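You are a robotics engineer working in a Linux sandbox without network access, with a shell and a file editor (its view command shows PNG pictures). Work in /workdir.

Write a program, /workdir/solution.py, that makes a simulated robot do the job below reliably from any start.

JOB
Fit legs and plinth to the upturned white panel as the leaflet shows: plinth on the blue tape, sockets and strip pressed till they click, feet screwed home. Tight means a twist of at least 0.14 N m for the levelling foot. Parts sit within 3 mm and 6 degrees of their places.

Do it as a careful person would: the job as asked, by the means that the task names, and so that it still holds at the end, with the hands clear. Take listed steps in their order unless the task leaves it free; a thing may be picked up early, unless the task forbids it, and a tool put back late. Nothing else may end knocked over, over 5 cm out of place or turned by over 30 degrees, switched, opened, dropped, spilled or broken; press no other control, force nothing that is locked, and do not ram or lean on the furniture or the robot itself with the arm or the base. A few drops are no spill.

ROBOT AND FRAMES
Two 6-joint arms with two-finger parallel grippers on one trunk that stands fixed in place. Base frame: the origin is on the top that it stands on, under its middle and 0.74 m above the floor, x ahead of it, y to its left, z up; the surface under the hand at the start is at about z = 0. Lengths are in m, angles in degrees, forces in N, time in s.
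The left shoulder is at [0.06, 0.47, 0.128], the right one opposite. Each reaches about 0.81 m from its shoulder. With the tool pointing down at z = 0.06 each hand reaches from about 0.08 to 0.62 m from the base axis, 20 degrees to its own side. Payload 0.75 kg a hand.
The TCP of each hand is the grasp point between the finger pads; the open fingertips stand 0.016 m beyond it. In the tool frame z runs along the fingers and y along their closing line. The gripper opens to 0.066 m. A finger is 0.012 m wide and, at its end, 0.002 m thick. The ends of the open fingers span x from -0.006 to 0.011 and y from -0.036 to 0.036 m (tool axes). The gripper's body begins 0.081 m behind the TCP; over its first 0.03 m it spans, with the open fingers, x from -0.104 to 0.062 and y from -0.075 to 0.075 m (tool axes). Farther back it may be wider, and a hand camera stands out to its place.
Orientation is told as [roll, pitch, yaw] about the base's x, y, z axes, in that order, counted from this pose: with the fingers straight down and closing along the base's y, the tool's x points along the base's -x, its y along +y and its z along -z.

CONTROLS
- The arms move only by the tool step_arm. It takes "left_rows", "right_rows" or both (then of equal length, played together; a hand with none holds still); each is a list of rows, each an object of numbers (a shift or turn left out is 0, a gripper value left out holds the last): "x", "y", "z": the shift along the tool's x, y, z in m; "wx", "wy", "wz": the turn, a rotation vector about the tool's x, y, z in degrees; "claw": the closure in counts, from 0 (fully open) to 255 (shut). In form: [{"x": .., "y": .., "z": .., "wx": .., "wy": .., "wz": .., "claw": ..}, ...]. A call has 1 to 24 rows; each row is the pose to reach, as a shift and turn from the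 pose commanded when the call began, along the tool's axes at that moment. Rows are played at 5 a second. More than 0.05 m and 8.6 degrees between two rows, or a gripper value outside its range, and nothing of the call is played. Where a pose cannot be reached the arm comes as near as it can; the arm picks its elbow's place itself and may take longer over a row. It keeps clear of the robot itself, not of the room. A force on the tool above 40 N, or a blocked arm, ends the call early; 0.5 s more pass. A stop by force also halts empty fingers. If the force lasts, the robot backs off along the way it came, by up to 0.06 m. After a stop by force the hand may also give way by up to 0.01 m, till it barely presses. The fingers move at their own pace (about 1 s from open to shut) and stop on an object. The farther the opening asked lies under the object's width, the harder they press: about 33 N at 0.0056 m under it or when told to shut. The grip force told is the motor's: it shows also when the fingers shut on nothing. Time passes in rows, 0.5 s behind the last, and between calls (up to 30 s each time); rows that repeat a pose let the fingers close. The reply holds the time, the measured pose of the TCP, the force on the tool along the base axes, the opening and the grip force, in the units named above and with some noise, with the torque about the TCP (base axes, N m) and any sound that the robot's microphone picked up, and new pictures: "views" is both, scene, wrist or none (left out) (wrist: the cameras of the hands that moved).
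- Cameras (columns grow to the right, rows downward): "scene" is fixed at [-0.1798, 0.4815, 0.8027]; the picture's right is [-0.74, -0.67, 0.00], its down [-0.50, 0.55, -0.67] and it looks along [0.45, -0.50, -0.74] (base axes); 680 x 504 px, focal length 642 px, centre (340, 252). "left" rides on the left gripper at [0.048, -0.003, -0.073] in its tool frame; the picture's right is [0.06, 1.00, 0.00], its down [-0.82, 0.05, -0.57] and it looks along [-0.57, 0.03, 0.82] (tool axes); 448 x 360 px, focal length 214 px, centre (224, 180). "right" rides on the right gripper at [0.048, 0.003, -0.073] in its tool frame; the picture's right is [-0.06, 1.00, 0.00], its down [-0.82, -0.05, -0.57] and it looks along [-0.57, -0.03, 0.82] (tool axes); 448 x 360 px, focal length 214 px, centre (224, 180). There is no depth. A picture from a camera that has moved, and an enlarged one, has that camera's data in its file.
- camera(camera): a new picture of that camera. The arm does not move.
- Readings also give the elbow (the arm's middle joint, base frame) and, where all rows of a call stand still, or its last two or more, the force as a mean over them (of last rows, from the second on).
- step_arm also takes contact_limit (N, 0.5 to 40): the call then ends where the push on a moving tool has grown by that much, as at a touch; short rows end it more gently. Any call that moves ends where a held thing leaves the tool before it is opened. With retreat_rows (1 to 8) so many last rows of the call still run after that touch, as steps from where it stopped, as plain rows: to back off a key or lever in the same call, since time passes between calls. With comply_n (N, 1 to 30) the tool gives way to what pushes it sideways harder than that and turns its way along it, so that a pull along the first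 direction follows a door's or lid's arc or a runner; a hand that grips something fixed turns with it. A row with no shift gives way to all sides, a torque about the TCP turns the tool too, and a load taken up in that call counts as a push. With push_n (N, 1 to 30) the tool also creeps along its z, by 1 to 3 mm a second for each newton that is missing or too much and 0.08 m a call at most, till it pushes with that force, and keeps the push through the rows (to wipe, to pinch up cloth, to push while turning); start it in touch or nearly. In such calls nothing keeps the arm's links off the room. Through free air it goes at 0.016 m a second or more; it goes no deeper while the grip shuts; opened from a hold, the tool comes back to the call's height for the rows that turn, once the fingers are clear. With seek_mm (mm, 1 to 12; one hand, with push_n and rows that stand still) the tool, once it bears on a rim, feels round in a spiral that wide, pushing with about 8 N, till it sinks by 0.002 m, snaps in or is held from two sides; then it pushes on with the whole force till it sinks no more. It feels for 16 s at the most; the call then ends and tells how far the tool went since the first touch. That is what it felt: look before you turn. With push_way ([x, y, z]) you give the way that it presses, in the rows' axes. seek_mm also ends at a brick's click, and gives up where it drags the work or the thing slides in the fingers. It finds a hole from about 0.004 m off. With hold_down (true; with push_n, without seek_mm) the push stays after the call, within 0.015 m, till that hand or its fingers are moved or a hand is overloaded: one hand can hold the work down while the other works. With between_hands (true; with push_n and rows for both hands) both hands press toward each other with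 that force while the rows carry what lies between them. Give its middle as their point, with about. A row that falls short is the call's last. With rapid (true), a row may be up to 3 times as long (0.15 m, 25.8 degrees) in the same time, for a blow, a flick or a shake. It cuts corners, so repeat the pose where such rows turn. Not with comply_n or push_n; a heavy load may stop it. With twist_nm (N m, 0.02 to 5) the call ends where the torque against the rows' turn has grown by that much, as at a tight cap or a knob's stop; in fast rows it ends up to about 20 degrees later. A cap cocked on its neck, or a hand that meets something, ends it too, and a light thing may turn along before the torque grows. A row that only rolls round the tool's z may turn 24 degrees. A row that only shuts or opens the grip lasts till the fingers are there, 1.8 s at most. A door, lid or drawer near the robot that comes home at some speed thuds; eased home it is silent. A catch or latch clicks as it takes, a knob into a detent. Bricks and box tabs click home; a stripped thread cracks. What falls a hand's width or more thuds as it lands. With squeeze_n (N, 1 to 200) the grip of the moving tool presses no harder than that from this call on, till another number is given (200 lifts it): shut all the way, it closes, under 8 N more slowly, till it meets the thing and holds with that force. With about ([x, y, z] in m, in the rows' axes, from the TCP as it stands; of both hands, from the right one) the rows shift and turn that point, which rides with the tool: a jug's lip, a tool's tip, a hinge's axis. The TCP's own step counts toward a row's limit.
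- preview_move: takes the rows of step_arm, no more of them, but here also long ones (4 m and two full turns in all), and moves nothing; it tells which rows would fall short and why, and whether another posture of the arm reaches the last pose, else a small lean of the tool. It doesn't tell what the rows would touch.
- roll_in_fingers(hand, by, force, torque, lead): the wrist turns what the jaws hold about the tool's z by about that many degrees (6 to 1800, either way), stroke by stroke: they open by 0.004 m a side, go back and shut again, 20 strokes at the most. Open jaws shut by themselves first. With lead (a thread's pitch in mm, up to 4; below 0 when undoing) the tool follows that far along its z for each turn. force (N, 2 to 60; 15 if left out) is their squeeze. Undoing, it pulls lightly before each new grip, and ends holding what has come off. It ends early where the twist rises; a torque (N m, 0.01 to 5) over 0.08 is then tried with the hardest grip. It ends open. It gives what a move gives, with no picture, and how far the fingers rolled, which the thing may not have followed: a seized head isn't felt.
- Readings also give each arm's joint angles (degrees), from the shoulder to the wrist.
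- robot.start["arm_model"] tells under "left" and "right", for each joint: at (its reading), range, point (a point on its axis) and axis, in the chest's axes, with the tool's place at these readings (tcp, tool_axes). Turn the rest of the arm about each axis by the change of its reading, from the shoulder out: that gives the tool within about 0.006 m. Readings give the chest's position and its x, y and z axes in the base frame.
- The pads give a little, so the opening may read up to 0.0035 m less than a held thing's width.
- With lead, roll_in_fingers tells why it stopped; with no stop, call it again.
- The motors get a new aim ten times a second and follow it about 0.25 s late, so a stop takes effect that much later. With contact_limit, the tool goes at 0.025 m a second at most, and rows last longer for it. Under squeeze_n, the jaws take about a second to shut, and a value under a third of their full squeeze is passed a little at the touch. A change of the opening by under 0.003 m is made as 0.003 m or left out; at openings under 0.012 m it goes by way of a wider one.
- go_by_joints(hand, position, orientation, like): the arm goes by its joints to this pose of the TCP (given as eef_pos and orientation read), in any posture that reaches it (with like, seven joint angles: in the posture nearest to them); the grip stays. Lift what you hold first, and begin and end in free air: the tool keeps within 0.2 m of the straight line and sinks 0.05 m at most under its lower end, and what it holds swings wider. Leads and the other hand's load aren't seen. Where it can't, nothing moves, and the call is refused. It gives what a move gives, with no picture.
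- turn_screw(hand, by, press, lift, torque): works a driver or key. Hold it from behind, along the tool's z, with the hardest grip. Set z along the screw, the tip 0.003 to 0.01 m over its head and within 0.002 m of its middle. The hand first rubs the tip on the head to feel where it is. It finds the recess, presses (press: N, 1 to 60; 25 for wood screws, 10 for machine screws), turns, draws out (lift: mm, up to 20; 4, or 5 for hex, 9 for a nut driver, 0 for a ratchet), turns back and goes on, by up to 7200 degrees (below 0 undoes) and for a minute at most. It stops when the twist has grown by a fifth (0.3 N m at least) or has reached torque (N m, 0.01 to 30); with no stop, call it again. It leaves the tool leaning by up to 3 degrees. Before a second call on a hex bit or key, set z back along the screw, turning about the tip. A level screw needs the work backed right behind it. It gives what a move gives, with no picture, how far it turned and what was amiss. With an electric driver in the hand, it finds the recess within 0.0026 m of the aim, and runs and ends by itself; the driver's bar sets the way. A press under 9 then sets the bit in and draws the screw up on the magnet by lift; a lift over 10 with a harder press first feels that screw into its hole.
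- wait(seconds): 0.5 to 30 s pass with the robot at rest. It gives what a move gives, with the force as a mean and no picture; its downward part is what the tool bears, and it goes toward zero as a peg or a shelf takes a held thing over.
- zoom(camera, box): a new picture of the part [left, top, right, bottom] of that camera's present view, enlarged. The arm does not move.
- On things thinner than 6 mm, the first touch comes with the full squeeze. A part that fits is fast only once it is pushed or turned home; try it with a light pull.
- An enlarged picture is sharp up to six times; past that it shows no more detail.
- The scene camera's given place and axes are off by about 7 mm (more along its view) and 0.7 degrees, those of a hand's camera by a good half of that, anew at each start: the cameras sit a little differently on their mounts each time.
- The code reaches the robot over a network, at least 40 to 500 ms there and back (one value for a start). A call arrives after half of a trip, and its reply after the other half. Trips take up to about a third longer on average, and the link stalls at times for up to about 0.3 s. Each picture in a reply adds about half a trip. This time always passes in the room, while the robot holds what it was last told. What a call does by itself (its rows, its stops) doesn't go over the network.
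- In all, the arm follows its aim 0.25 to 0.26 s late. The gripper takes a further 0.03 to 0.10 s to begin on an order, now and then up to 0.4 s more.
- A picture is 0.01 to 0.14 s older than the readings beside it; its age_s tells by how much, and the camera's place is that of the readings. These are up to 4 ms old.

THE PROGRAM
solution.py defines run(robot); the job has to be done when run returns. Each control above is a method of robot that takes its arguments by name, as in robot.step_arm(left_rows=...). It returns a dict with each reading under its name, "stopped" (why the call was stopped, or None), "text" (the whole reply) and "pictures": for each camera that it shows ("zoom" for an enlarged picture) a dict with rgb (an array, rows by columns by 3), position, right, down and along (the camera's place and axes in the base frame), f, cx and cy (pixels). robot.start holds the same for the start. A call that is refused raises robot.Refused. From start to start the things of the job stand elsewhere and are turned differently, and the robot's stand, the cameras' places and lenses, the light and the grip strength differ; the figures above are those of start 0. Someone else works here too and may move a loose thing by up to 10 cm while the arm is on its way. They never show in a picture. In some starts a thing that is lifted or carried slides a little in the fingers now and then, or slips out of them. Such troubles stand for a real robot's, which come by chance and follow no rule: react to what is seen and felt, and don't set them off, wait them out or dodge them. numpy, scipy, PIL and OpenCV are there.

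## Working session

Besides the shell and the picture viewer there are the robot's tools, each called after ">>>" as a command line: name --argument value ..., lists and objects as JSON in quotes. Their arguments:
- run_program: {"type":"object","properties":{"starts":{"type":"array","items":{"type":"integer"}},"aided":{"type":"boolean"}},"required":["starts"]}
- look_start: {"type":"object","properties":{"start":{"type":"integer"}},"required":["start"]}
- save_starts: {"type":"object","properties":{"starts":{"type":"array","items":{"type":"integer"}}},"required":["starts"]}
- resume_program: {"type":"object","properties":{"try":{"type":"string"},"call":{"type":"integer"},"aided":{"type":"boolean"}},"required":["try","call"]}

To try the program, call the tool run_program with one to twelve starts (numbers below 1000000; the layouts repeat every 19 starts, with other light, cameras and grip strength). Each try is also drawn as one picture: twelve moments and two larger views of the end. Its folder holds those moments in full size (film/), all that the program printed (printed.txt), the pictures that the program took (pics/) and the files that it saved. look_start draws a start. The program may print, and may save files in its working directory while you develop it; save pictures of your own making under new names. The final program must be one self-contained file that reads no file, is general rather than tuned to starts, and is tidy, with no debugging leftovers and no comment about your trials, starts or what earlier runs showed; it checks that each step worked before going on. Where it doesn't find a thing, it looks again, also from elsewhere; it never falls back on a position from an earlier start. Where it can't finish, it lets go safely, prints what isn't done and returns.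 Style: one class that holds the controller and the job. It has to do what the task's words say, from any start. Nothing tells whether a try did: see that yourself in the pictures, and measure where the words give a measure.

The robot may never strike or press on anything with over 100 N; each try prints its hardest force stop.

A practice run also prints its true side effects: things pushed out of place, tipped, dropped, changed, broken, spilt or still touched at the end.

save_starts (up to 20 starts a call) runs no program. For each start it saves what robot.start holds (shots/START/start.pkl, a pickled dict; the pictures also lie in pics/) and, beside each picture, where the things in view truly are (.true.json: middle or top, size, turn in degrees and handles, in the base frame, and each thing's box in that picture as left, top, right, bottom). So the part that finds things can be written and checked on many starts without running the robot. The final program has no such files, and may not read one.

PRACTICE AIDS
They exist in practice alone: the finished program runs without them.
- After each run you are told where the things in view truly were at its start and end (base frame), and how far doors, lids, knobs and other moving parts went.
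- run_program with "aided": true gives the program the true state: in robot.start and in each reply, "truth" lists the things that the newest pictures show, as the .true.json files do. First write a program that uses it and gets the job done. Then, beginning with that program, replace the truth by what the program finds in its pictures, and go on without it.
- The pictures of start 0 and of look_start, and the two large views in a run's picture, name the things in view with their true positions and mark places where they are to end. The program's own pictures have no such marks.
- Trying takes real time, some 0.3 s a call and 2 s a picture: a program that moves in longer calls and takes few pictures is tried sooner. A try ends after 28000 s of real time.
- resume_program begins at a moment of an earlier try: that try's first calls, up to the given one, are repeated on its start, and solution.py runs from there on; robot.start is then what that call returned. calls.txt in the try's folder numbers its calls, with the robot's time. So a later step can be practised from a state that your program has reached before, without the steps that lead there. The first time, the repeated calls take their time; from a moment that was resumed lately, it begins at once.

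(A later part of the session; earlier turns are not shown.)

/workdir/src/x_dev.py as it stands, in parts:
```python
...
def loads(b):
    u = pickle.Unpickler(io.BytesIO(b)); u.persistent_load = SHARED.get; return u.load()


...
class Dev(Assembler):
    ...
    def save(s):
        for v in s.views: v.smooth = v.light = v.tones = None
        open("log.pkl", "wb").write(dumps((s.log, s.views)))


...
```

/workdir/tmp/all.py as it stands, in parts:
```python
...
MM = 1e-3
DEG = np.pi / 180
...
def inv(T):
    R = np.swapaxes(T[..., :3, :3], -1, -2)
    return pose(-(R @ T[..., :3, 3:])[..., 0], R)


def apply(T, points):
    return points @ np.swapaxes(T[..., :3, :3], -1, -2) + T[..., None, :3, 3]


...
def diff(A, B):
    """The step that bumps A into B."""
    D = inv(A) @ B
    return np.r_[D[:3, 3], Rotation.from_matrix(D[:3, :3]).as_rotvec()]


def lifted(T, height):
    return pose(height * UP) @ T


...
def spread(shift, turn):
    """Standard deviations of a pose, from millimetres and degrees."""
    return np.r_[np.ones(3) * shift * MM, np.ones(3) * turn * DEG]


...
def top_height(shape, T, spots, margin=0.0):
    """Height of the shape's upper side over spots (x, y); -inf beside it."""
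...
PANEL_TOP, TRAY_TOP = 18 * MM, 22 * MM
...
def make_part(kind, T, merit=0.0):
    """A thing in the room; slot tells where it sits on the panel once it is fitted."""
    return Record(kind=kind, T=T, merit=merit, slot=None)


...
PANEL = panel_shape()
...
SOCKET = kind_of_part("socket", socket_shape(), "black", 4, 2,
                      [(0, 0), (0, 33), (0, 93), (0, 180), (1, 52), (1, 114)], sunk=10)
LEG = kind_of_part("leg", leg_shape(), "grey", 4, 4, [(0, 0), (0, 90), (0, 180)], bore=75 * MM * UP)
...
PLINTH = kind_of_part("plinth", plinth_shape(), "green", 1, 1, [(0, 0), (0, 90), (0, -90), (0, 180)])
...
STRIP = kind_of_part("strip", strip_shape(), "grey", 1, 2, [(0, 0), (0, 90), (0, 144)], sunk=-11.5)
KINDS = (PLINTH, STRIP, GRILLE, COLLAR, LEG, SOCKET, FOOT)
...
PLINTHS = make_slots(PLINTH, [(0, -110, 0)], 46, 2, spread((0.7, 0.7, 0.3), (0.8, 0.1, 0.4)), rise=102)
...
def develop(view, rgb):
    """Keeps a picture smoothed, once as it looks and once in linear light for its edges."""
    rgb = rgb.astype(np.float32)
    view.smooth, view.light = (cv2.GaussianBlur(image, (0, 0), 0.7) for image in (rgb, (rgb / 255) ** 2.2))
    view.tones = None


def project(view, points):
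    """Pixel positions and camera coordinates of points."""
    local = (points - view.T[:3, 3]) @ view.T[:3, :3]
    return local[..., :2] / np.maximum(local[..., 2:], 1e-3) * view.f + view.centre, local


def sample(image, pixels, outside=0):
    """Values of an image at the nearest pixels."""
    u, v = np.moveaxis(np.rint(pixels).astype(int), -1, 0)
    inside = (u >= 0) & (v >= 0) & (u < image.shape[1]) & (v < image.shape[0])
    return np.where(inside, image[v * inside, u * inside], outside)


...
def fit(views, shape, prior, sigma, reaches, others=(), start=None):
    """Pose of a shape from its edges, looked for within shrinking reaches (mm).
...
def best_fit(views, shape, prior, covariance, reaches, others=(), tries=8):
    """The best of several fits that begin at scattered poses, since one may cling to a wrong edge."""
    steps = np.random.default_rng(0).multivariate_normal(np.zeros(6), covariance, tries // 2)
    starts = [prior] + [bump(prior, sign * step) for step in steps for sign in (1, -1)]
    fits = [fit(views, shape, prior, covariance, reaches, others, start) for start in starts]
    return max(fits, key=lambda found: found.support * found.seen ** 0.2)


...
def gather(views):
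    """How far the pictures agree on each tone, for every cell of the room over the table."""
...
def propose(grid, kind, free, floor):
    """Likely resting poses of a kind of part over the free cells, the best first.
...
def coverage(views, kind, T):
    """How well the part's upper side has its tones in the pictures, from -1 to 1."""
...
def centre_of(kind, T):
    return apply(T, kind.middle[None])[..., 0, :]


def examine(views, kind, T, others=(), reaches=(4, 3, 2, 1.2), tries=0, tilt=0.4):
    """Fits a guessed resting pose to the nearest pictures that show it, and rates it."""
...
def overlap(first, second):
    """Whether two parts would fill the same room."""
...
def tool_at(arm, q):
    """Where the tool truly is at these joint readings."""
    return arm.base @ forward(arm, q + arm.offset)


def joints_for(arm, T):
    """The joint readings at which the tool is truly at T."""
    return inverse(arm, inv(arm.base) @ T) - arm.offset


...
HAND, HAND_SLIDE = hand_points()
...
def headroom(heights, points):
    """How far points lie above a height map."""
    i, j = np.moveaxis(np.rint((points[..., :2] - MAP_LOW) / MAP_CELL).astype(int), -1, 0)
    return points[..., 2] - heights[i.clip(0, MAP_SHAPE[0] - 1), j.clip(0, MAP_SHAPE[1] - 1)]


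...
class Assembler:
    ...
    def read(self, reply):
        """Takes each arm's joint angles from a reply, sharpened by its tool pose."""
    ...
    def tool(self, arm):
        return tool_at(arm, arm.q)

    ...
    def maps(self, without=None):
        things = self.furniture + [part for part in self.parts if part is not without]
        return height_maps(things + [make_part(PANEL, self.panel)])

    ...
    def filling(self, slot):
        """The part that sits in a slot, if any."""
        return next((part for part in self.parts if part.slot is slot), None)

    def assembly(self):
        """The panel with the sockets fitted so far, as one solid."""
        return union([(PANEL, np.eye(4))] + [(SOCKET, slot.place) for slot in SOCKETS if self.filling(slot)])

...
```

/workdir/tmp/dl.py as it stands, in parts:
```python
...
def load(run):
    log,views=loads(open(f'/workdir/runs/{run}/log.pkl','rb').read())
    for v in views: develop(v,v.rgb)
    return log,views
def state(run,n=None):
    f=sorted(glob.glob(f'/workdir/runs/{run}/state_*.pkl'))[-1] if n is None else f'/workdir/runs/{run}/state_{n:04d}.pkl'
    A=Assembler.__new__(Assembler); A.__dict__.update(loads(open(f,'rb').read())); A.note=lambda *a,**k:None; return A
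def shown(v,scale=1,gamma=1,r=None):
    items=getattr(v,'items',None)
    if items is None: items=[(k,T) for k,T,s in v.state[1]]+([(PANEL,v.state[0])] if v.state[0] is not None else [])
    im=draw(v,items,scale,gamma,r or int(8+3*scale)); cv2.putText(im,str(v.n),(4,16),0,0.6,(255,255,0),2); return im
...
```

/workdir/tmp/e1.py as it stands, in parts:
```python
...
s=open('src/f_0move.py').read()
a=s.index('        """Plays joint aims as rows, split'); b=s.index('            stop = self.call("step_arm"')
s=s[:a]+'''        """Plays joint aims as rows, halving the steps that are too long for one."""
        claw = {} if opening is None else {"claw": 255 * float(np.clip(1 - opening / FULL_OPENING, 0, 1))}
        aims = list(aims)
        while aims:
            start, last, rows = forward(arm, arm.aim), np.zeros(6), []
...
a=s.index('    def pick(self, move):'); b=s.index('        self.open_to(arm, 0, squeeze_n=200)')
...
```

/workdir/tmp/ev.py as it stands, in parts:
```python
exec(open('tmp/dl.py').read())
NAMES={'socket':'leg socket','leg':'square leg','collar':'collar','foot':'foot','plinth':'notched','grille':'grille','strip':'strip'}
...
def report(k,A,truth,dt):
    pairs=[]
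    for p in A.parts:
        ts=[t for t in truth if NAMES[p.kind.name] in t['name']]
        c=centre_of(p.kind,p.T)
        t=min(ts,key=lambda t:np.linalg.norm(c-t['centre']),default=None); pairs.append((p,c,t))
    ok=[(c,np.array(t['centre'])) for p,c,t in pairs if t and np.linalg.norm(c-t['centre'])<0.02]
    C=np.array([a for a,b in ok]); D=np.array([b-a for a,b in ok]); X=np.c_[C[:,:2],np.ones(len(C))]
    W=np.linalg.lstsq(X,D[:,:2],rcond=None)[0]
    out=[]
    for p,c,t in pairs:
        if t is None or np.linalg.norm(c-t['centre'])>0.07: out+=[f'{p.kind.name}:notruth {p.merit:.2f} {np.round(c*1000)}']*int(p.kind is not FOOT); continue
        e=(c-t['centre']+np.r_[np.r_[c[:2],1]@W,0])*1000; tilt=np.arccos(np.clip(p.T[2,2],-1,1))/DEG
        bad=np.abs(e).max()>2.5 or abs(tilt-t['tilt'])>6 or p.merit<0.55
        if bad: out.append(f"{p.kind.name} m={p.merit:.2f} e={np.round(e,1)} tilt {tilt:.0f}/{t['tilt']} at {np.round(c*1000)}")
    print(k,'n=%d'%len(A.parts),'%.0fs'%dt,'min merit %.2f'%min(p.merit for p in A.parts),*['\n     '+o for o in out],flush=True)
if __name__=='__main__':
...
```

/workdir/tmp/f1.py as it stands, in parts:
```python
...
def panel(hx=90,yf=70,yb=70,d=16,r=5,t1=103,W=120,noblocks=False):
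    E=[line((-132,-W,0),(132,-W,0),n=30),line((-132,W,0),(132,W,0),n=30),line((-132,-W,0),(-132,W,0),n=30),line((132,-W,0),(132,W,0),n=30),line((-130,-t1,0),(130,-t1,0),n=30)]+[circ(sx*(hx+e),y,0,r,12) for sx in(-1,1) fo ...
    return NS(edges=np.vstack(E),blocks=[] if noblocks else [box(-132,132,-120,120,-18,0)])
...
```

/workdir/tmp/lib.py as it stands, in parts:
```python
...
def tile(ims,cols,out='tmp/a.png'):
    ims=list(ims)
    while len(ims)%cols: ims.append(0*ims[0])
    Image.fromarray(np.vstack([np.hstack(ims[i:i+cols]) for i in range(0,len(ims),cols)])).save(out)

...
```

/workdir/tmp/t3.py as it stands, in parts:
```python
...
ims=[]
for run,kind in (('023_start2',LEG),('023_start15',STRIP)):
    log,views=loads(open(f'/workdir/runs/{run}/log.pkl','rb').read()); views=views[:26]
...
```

View /workdir/tmp/a.png

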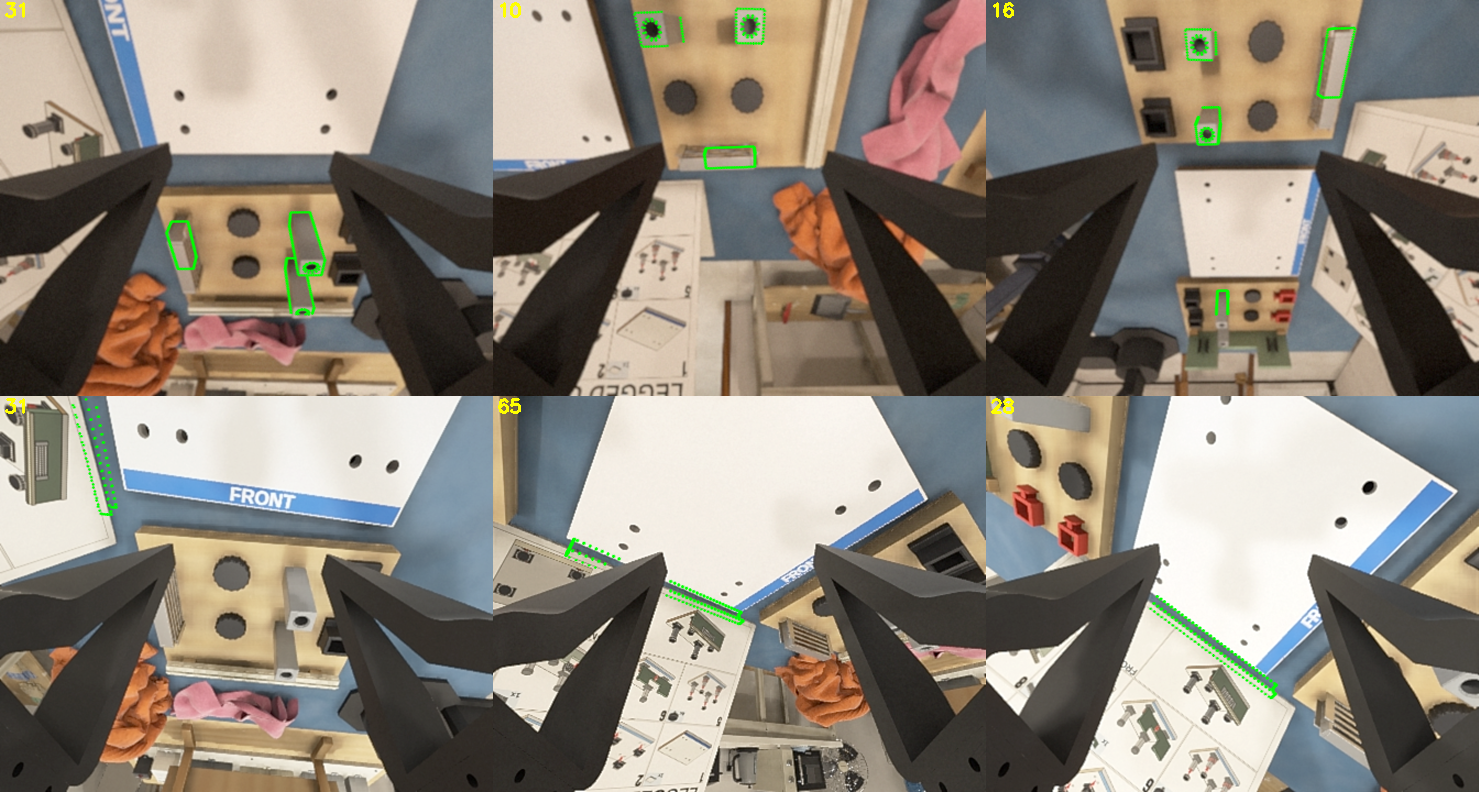

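```bash
cd /workdir && export OMP_NUM_THREADS=1 OPENBLAS_NUM_THREADS=1; cat tmp/ev.py; cat > tmp/t4.py <<'E'
exec(open('tmp/dl.py').read())
run,kind,n2={'2':('023_start2',LEG,274),'15':('023_start15',STRIP,859)}[sys.argv[1]]
log,views=loads(open(f'/workdir/runs/{run}/log.pkl','rb').read()); views=views[:26]; del log
for v in views: develop(v,v.rgb)
A=state(run,84); B=state(run,n2)
true=[p for p in B.parts if p.kind is kind and not p.slot][0]
print('true',true.T[:3,3]*1000)
grid=gather(views)
A.parts=[p for p in A.parts if KINDS.index(p.kind)<KINDS.index(kind)]
free, floor = grid.seen > 0.05, top_height(PANEL, A.panel, grid.cells).clip(0)
for thing in A.furniture:
    if thing.kind.corners[:, 2].max() > 2 * TRAY_TOP: free &= np.isinf(top_height(thing.kind, thing.T, grid.cells, 12 * MM))
    else: floor = np.maximum(floor, top_height(thing.kind, thing.T, grid.cells))
others=[(p.kind,p.T) for p in A.parts]
g=[T for T in propose(grid,kind,free,floor) if not any(overlap(make_part(kind,T),p) for p in A.parts)]
for i,T in enumerate(g[:60]):
    d=np.linalg.norm(centre_of(kind,T)-centre_of(kind,true.T))
    if i<10 or d<0.03:
        e=examine(views,kind,T,others); print(i,centre_of(kind,T)*1000,T[2,:3],'d %.0f'%(d*1000),'merit %.2f'%e.merit, 'cov %.2f'%coverage(views,kind,e.T))
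e=examine(views,kind,true.T,others); print('at truth',e.merit,[round(coverage([v],kind,e.T),2) for v in views])
vs=[v for v in views if sample(v.clear, project(v, apply(true.T, kind.corners))[0]).mean() > 0.4]
vs=sorted(vs,key=lambda v: np.linalg.norm(v.T[:3, 3] - centre_of(kind,true.T)))[:6]
for v in vs: v.items=[]
tile([shown(v,1,1) for v in vs],3,'tmp/a%s.png'%sys.argv[1])
E
python3 tmp/t4.py 2 > tmp/o2 & python3 tmp/t4.py 15; wait; cat tmp/o2; python3 -c "
from PIL import Image;import numpy as np
Image.fromarray(np.vstack([np.array(Image.open('/workdir/tmp/a%d.png'%k)) for k in (2,15)])).save('/workdir/tmp/a.png')"
```

```text
exec(open('tmp/dl.py').read())
NAMES={'socket':'leg socket','leg':'square leg','collar':'collar','foot':'foot','plinth':'notched','grille':'grille','strip':'strip'}
def prepared(k):
    f=f'tmp/prep_{k}.pkl'
    if not os.path.exists(f):
        if isinstance(k,int): A,views,truth=survey(k); A.calibrate(views); A.robot=None
        else:
            log,views=loads(open(f'/workdir/runs/{k}/log.pkl','rb').read()); views=views[:26]
            for v in views: develop(v,v.rgb); v.state=None
            A=state(k,82); A.arms={v.arm.name:v.arm for v in views}; A.parts=[]; A.furniture=[]; truth={}; del A.note
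            for a in A.arms.values(): a.load=None
            for n,c,kk,r,a in log[:60]:
                for t in r.get('truth') or []:
                    if 'centre' in t: truth[(t['name'],tuple(np.round(t['centre'],2)))]=t
            truth=list(truth.values())
        for v in views: v.rgb=None; v.tones=None
        open(f,'wb').write(pickle.dumps((A.__dict__,views,truth)))
    d,views,truth=pickle.load(open(f,'rb')); A=Assembler.__new__(Assembler); A.__dict__.update(d); A.note=lambda *a,**k:None
    return A,views,truth
def report(k,A,truth,dt):
    pairs=[]
    for p in A.parts:
        ts=[t for t in truth if NAMES[p.kind.name] in t['name']]
        c=centre_of(p.kind,p.T)
        t=min(ts,key=lambda t:np.linalg.norm(c-t['centre']),default=None); pairs.append((p,c,t))
    ok=[(c,np.array(t['centre'])) for p,c,t in pairs if t and np.linalg.norm(c-t['centre'])<0.02]
    C=np.array([a for a,b in ok]); D=np.array([b-a for a,b in ok]); X=np.c_[C[:,:2],np.ones(len(C))]
    W=np.linalg.lstsq(X,D[:,:2],rcond=None)[0]
    out=[]
    for p,c,t in pairs:
        if t is None or np.linalg.norm(c-t['centre'])>0.07: out+=[f'{p.kind.name}:notruth {p.merit:.2f} {np.round(c*1000)}']*int(p.kind is not FOOT); continue
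        e=(c-t['centre']+np.r_[np.r_[c[:2],1]@W,0])*1000; tilt=np.arccos(np.clip(p.T[2,2],-1,1))/DEG
        bad=np.abs(e).max()>2.5 or abs(tilt-t['tilt'])>6 or p.merit<0.55
        if bad: out.append(f"{p.kind.name} m={p.merit:.2f} e={np.round(e,1)} tilt {tilt:.0f}/{t['tilt']} at {np.round(c*1000)}")
    print(k,'n=%d'%len(A.parts),'%.0fs'%dt,'min merit %.2f'%min(p.merit for p in A.parts),*['\n     '+o for o in out],flush=True)
if __name__=='__main__':
  for k in [int(a) if a.isdigit() else a for a in sys.argv[1:]]:
    A,views,truth=prepared(k); t=time.time(); grid=gather(views); A.find_room(grid); [A.search(views,grid,kind,[]) for kind in KINDS]; report(k,A,truth,time.time()-t)
true [346.7 353.9  32.3]
0 [343.  347.   30.4] [0. 1. 0.] d 12 merit 0.36 cov 0.52
1 [472.   59.   30.4] [0. 1. 0.] d 320 merit 0.07 cov 0.11
2 [493.  -49.   10.4] [0. 1. 0.] d 429 merit 0.21 cov 0.67
3 [469.    8.   30.4] [0. 1. 0.] d 367 merit 0.04 cov 0.22
4 [460.   59.   27.2] [0. 0. 1.] d 316 merit 0.29 cov 0.43
5 [481.  -52.    7.2] [0. 0. 1.] d 428 merit 0.37 cov 0.56
6 [469.   32.   27.2] [0. 0. 1.] d 344 merit 0.16 cov 0.33
7 [463.  -58.   28.6] [ 0.   0.6 -0.8] d 428 merit 0.20 cov 0.75
8 [475.  140.   30.4] [0. 1. 0.] d 249 merit 0.08 cov 0.06
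9 [466.    2.   28.6] [ 0.   0.6 -0.8] d 371 merit 0.08 cov 0.38
21 [373.  347.   28.6] [ 0.   0.6 -0.8] d 29 merit 0.42 cov 0.24
30 [346.  347.   38.8] [0. 0. 1.] d 7 merit 0.42 cov 0.79
56 [349.  347.   28.6] [ 0.   0.6 -0.8] d 13 merit 0.43 cov 0.25
57 [337.  356.   18.8] [0. 0. 1.] d 23 merit 0.53 cov 0.26
at truth 0.812372286357031 [np.float64(0.91), np.float64(0.88), np.float64(0.84), np.float64(0.9), np.float64(0.0), np.float64(0.73), np.float64(0.0), np.float64(0.0), np.float64(0.91), np.float64(0.0), np.float64(0.83), np.float64(0.91), np.float64(0.91), np.float64(0.0), np.float64(0.0), np.float64(0.0), np.float64(0.0), np.float64(0.91), np.float64(0.0), np.float64(-0.2), np.float64(0.85), np.float64(0.0), np.float64(0.69), np.float64(0.0), np.float64(0.0), np.float64(0.0)]
true [ 311.6 -262.3   20.8]
0 [ 310.  -178.    57.5] [0. 0. 1.] d 84 merit 0.81 cov 0.77
1 [ 310.  -262.    57.5] [0. 0. 1.] d 2 merit 0.74 cov 0.74
2 [298.  230.   57.5] [0. 0. 1.] d 492 merit 0.81 cov 0.98
3 [ 310.  -178.    57.5] [ 0.  0. -1.] d 84 merit 0.72 cov 0.49
4 [295.  314.   57.5] [0. 0. 1.] d 577 merit 0.76 cov 0.98
5 [301.  230.   57.5] [ 0.  0. -1.] d 492 merit 0.78 cov 0.56
6 [ 313.  -262.    57.5] [ 0.  0. -1.] d 2 merit 0.65 cov 0.48
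7 [490.   95.   37.5] [ 0.  0. -1.] d 400 merit 0.21 cov 0.71
8 [478.   86.   57.5] [ 0.  0. -1.] d 386 merit 0.17 cov 0.82
9 [298.  314.   57.5] [ 0.  0. -1.] d 576 merit 0.72 cov 0.54
at truth 0.7465137452107613 [np.float64(0.0), np.float64(0.0), np.float64(0.0), np.float64(0.0), np.float64(-0.91), np.float64(0.0), np.float64(0.0), np.float64(0.0), np.float64(0.0), np.float64(0.0), np.float64(0.0), np.float64(0.0), np.float64(0.0), np.float64(0.81), np.float64(0.91), np.float64(0.91), np.float64(0.91), np.float64(0.0), np.float64(0.0), np.float64(0.0), np.float64(0.0), np.float64(0.91), np.float64(0.0), np.float64(0.9), np.float64(0.91), np.float64(0.0)]
```

View /workdir/tmp/a.png

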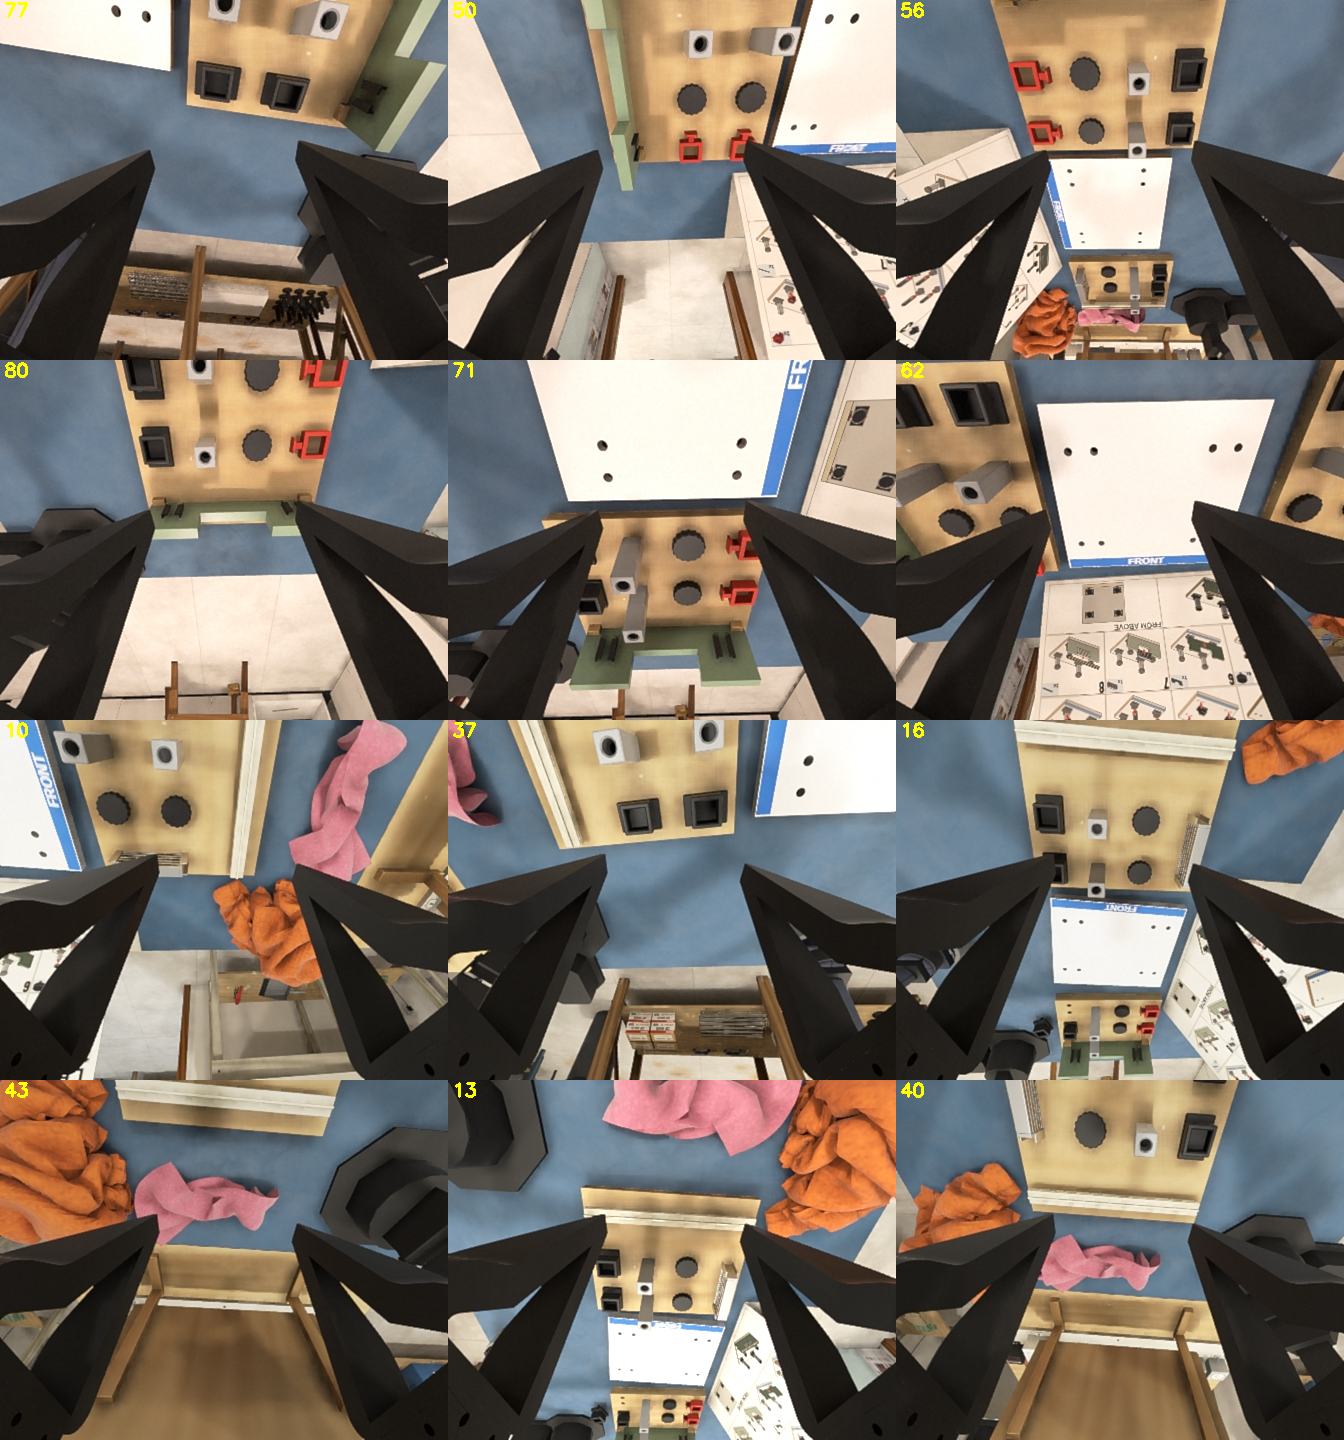

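```bash
cd /workdir && export OMP_NUM_THREADS=1 OPENBLAS_NUM_THREADS=1; cp -r src tmp/src_bak2; cat > tmp/t5.py <<'E'
exec(open('tmp/dl.py').read())
A=state('023_start17',132); arm=A.arms['right']
print('q',arm.q/DEG,'lim',arm.limits.T/DEG,'tool',A.tool(arm)[:3,3],A.tool(arm)[:3,2],A.tool(arm)[:3,0])
H=A.maps(arm.load)
points = np.vstack([HAND + HAND_SLIDE * arm.width, apply(inv(arm.grasp), arm.load.kind.skin)])
def hr(q,k=3):
    P=apply(tool_at(arm,q),points); h=headroom(H[k],P); return '%.0f at %s tool %s'%(h.min()*1000,P[h.argmin()]*1000,points[h.argmin()]*1000)
for a in (0,4,10,19,25,35): print('shoulder',a,(arm.q[1]/DEG-a).round(),tool_at(arm,arm.q-np.eye(6)[1]*a*DEG)[:3,3]*1000,hr(arm.q-np.eye(6)[1]*a*DEG),'|',hr(arm.q-np.eye(6)[1]*a*DEG,1)[:5])
for h in (.03,.06,.09,.12,.15):
    q=joints_for(arm,lifted(A.tool(arm),h)); print('lift',h,q/DEG,hr(q))
E
python3 tmp/t5.py
```

```text
q [ 43.2 -25.5 147.7  -4.   65.  -17.2] lim [[-175. -104.    2. -175. -105. -175.]
 [ 175.   70.  178.  175.  126.  175.]] tool [ 0.2 -0.4  0.1] [-0.1 -0.1 -1. ] [-0.4 -0.9  0.1]
shoulder 0 -25.0 [ 181.8 -371.2   67. ] -22 at [ 151.1 -391.6   41. ] tool [28.1 18.9 29.7] | 13 at
shoulder 4 -29.0 [ 184.6 -368.7   78. ] -14 at [ 136.6 -413.9  156.2] tool [ 66.  22. -75.] | 26 at
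shoulder 10 -35.0 [ 187.9 -365.9   94.9] -17 at [ 134.1 -416.3  165.8] tool [ 66.  22. -75.] | 42 at
shoulder 19 -44.0 [ 190.3 -364.   120.8] -13 at [ 128.9 -421.2  179.3] tool [ 66.  22. -75.] | 54 at
shoulder 25 -50.0 [ 190.3 -364.2  138.3] -4 at [ 124.6 -425.2  187.7] tool [ 66.  22. -75.] | 37 at
shoulder 35 -60.0 [ 187.2 -367.4  167. ] 8 at [ 116.1 -433.1  200.1] tool [ 66.  22. -75.] | 24 at
lift 0.03 [ 43.2 -29.2 143.7  -3.8  72.7 -17.6] 8 at [ 151.1 -391.6   71. ] tool [28.1 18.9 29.7]
lift 0.06 [ 43.3 -31.8 139.2  -3.7  79.7 -17.9] 38 at [ 151.1 -391.6  101. ] tool [28.1 18.9 29.7]
lift 0.09 [ 43.4 -33.4 134.3  -3.7  86.3 -18.2] 68 at [ 151.1 -391.6  131. ] tool [28.1 18.9 29.7]
lift 0.12 [ 43.5 -34.3 129.   -3.7  92.4 -18.4] 98 at [ 151.1 -391.6  161. ] tool [28.1 18.9 29.7]
lift 0.15 [ 43.6 -34.4 123.4  -3.7  98.2 -18.6] 128 at [ 151.1 -391.6  191. ] tool [28.1 18.9 29.7]
```

```bash
cd /workdir && export OMP_NUM_THREADS=1 OPENBLAS_NUM_THREADS=1; cat > tmp/t6.py <<'E'
exec(open('tmp/dl.py').read())
for run,a,b in (('023_start4',731,778),('023_start11',617,664),('023_start15',812,859)):
    log,views=loads(open(f'/workdir/runs/{run}/log.pkl','rb').read()); views=[v for v in views if a<v.n<=b]
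    tr={}
    for n,c,k,r,q in log:
        if a<n<=b+1:
            for t in r.get('truth') or []: tr[t['name']]=t
    del log
    for v in views: develop(v,v.rgb)
    A=state(run,b); pl=A.filling(PLINTHS[0])
    print(run,len(views),[(t['name'],t.get('centre'),t.get('yaw')) for t in tr.values() if 'plinth' in t['name'] and 'collar' not in t['name'] or 'panel' in t['name']])
    others=[(p.kind,p.T) for p in A.parts if p is not pl and p.slot]
    nominal=A.panel@PLINTHS[0].place
    f=best_fit(views,PLINTH,nominal,4*PLINTHS[0].slack,(3,2,1.2,0.8),others,4); print(' all',f.support,f.seen,diff(nominal,f.T)*U)
    for v in views:
        o=[(p.kind,p.T) for p in A.parts if p.slot and p.kind is not SOCKET]
        g=fit([v],A.assembly(),A.panel,spread((1,1,0.5),(0.2,0.2,0.3)),(2,1.2,0.8),o)
        D=g.T@inv(A.panel)
        h=best_fit([v],PLINTH,D@nominal,4*PLINTHS[0].slack,(3,2,1.2,0.8),[(k,D@T) for k,T in others],4)
        if h.seen>60: print('   ',v.n,v.arm.name,v.T[:3,3]*1000,'panel',g.seen,'%.2f'%g.support,(diff(A.panel,g.T)*U)[:3],'plinth',h.seen,'%.2f'%h.support,diff(D@nominal,h.T)*U)
E
python3 tmp/t6.py
```

```text
023_start4 18 [('slim unit floor panel', [0.347, -0.046, 0.009], -91.0), ('notched green plinth', [0.243, -0.044, 0.062], -91.0)]
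 all 0.6545656422863528 2389 [-0.2  1.4 -0.2 -0.1  0.  -0.1]
    736 left [104.6 282.6 346.8] panel 55 0.77 [0.4 0.1 0.1] plinth 111 0.80 [-0.5 -0.2 -0.  -0.6  0.  -0.4]
    740 left [324.2 471.4 357.5] panel 234 0.87 [0.1 0.2 0. ] plinth 206 0.74 [-0.1  1.2 -0.1  0.1  0.  -0.2]
    742 left [322.6 309.5 356.1] panel 336 0.83 [ 0.3 -0.2  0.1] plinth 208 0.68 [-0.4  0.8 -0.1 -0.2 -0.  -0. ]
    744 left [307.1 130.4 316.2] panel 316 0.70 [ 0.2 -0.2  0. ] plinth 271 0.71 [-0.2  1.4 -0.1 -0.1 -0.  -0.1]
    746 left [225.3   9.2 293.3] panel 271 0.83 [ 0.1 -0.4  0.2] plinth 181 0.46 [ 0.1  1.1  0.1 -2.1  0.  -0.6]
    749 left [278.2 207.2 317.1] panel 39 0.88 [-0.1 -0.1 -0. ] plinth 164 0.79 [ 0.1  1.4 -0.1 -0.1 -0.  -0.2]
    762 right [ 342.3 -456.   348.9] panel 364 0.78 [-0.7  0.2  0.1] plinth 264 0.65 [ 0.1  1.3 -0.1  0.   0.  -0. ]
    764 right [ 336.8 -299.9  347.5] panel 341 0.68 [-0.1  0.1  0.1] plinth 317 0.74 [-0.5  1.  -0.1 -0.3 -0.  -0. ]
    766 right [ 306.8 -117.8  307.4] panel 204 0.74 [-0.2  0.5 -0.1] plinth 213 0.62 [-0.5  1.  -0.2  0.1 -0.1 -0.1]
    768 right [234.7 -36.1 287. ] panel 286 0.67 [-0.1 -0.2  0.4] plinth 211 0.52 [-0.5  0.5 -0.2 -0.5 -0.  -0.1]
    771 right [ 267.3 -200.   309.1] panel 45 0.86 [ 0.3  0.  -0. ] plinth 168 0.54 [-0.2  0.   0.1 -0.3 -0.   0.6]
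023_start11 18 [('slim unit floor panel', [0.278, -0.021, 0.009], 175.0), ('notched green plinth', [0.29, 0.085, 0.062], 175.0), ('plinth sealing strip', [0.344, 0.346, 0.041], -2.0)]
 all 0.801403394276577 1371 [-2.4  0.1 -0.1 -0.4 -0.1 -0.1]
    622 left [122.3 308.5 345.9] panel 65 0.60 [0.2 0.3 0. ] plinth 83 0.93 [-2.7 -0.5  0.1 -0.4 -0.1 -0.2]
    624 left [315.4 303.6 345.7] panel 50 0.63 [-0.  0.  0.] plinth 73 0.96 [-1.8 -0.6  0.1 -0.4  0.  -0. ]
    626 left [332.4 480.8 357.3] panel 169 0.77 [-0.1  1.   0.3] plinth 201 0.89 [-2.7 -0.3 -0.2  0.6  0.  -0. ]
    628 left [321.2 310.  354.8] panel 307 0.74 [-0.4  0.4  0.2] plinth 149 0.89 [-2.  -0.1  0.2 -0.   0.  -0. ]
    630 left [320.2 137.9 316.4] panel 308 0.69 [0.2 0.7 0. ] plinth 187 0.83 [-1.7 -0.6 -0.3 -0.5  0.  -0.1]
    632 left [232.3  16.9 296.4] panel 139 0.70 [-0.8  0.3 -0.3] plinth 151 0.69 [-1.5  1.5  0.   0.7 -0.  -0.3]
    635 left [280.1 177.8 315.4] panel 160 0.75 [0.2 0.5 0.1] plinth 75 0.87 [-2.  -0.7 -0.2 -0.1  0.   0.4]
    650 right [ 309.  -320.8  349.6] panel 327 0.79 [-0.  -0.2  0.2] plinth 172 0.86 [-2.2  0.5 -0.3  0.1 -0.  -0.4]
    652 right [ 318.8 -130.2  306.2] panel 244 0.70 [-0.1 -0.   0.2] plinth 169 0.80 [-2.   1.3  0.1  0.3  0.  -0.3]
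    654 right [255.9 -36.  289.8] panel 163 0.65 [-0.8 -0.6 -0.1] plinth 76 0.84 [-1.7  1.1 -0.1  0.6 -0.1 -0.2]
023_start15 18 [('slim unit floor panel', [0.354, -0.018, 0.009], 175.0), ('notched green plinth', [0.362, 0.088, 0.062], 175.0), ('plinth sealing strip', [0.35, 0.35, 0.041], 0.0)]
 all 0.7881897964317188 1358 [ 0.6 -0.1 -0.1 -0.3 -0.1 -0.1]
    817 left [101.6 285.8 348.6] panel 80 0.85 [ 0.3  0.  -0. ] plinth 71 0.91 [ 0.3 -0.  -0.  -0.1  0.  -0. ]
    821 left [322.6 472.2 357.9] panel 221 0.80 [-0.   1.   0.5] plinth 165 0.89 [ 0.6 -0.3 -0.2  0.4 -0.   0.1]
    823 left [322.2 311.5 357.2] panel 294 0.79 [-0.1  0.4  0.1] plinth 141 0.85 [ 0.1 -0.4 -0.1  0.  -0.  -0.1]
    825 left [305.4 132.1 315.7] panel 326 0.76 [0.  0.3 0. ] plinth 186 0.83 [ 0.5 -0.7 -0.3 -0.5  0.  -0.1]
    827 left [226.2  10.  295.5] panel 184 0.75 [-0.   0.1 -0.1] plinth 208 0.72 [ 0.4  1.5 -0.2  0.9 -0.  -0.1]
    830 left [277.8 207.2 318.1] panel 44 0.85 [0.1 0.  0. ] plinth 67 0.95 [ 0.5 -0.6 -0.  -0.4  0.  -0.1]
    845 right [ 337.3 -308.1  358.2] panel 348 0.75 [-0.1 -0.1  0.1] plinth 148 0.83 [ 0.2  0.7 -0.2  0.3  0.  -0.1]
    847 right [ 308.1 -126.6  316.7] panel 268 0.75 [-0.1 -0.1  0.1] plinth 118 0.90 [-0.1  1.5 -0.1  0.8 -0.   0.1]
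    849 right [225.2 -34.1 297.3] panel 281 0.78 [ 0.1 -0.   0.2] plinth 160 0.73 [ 0.5  0.9 -0.1  0.4 -0.  -0. ]
```

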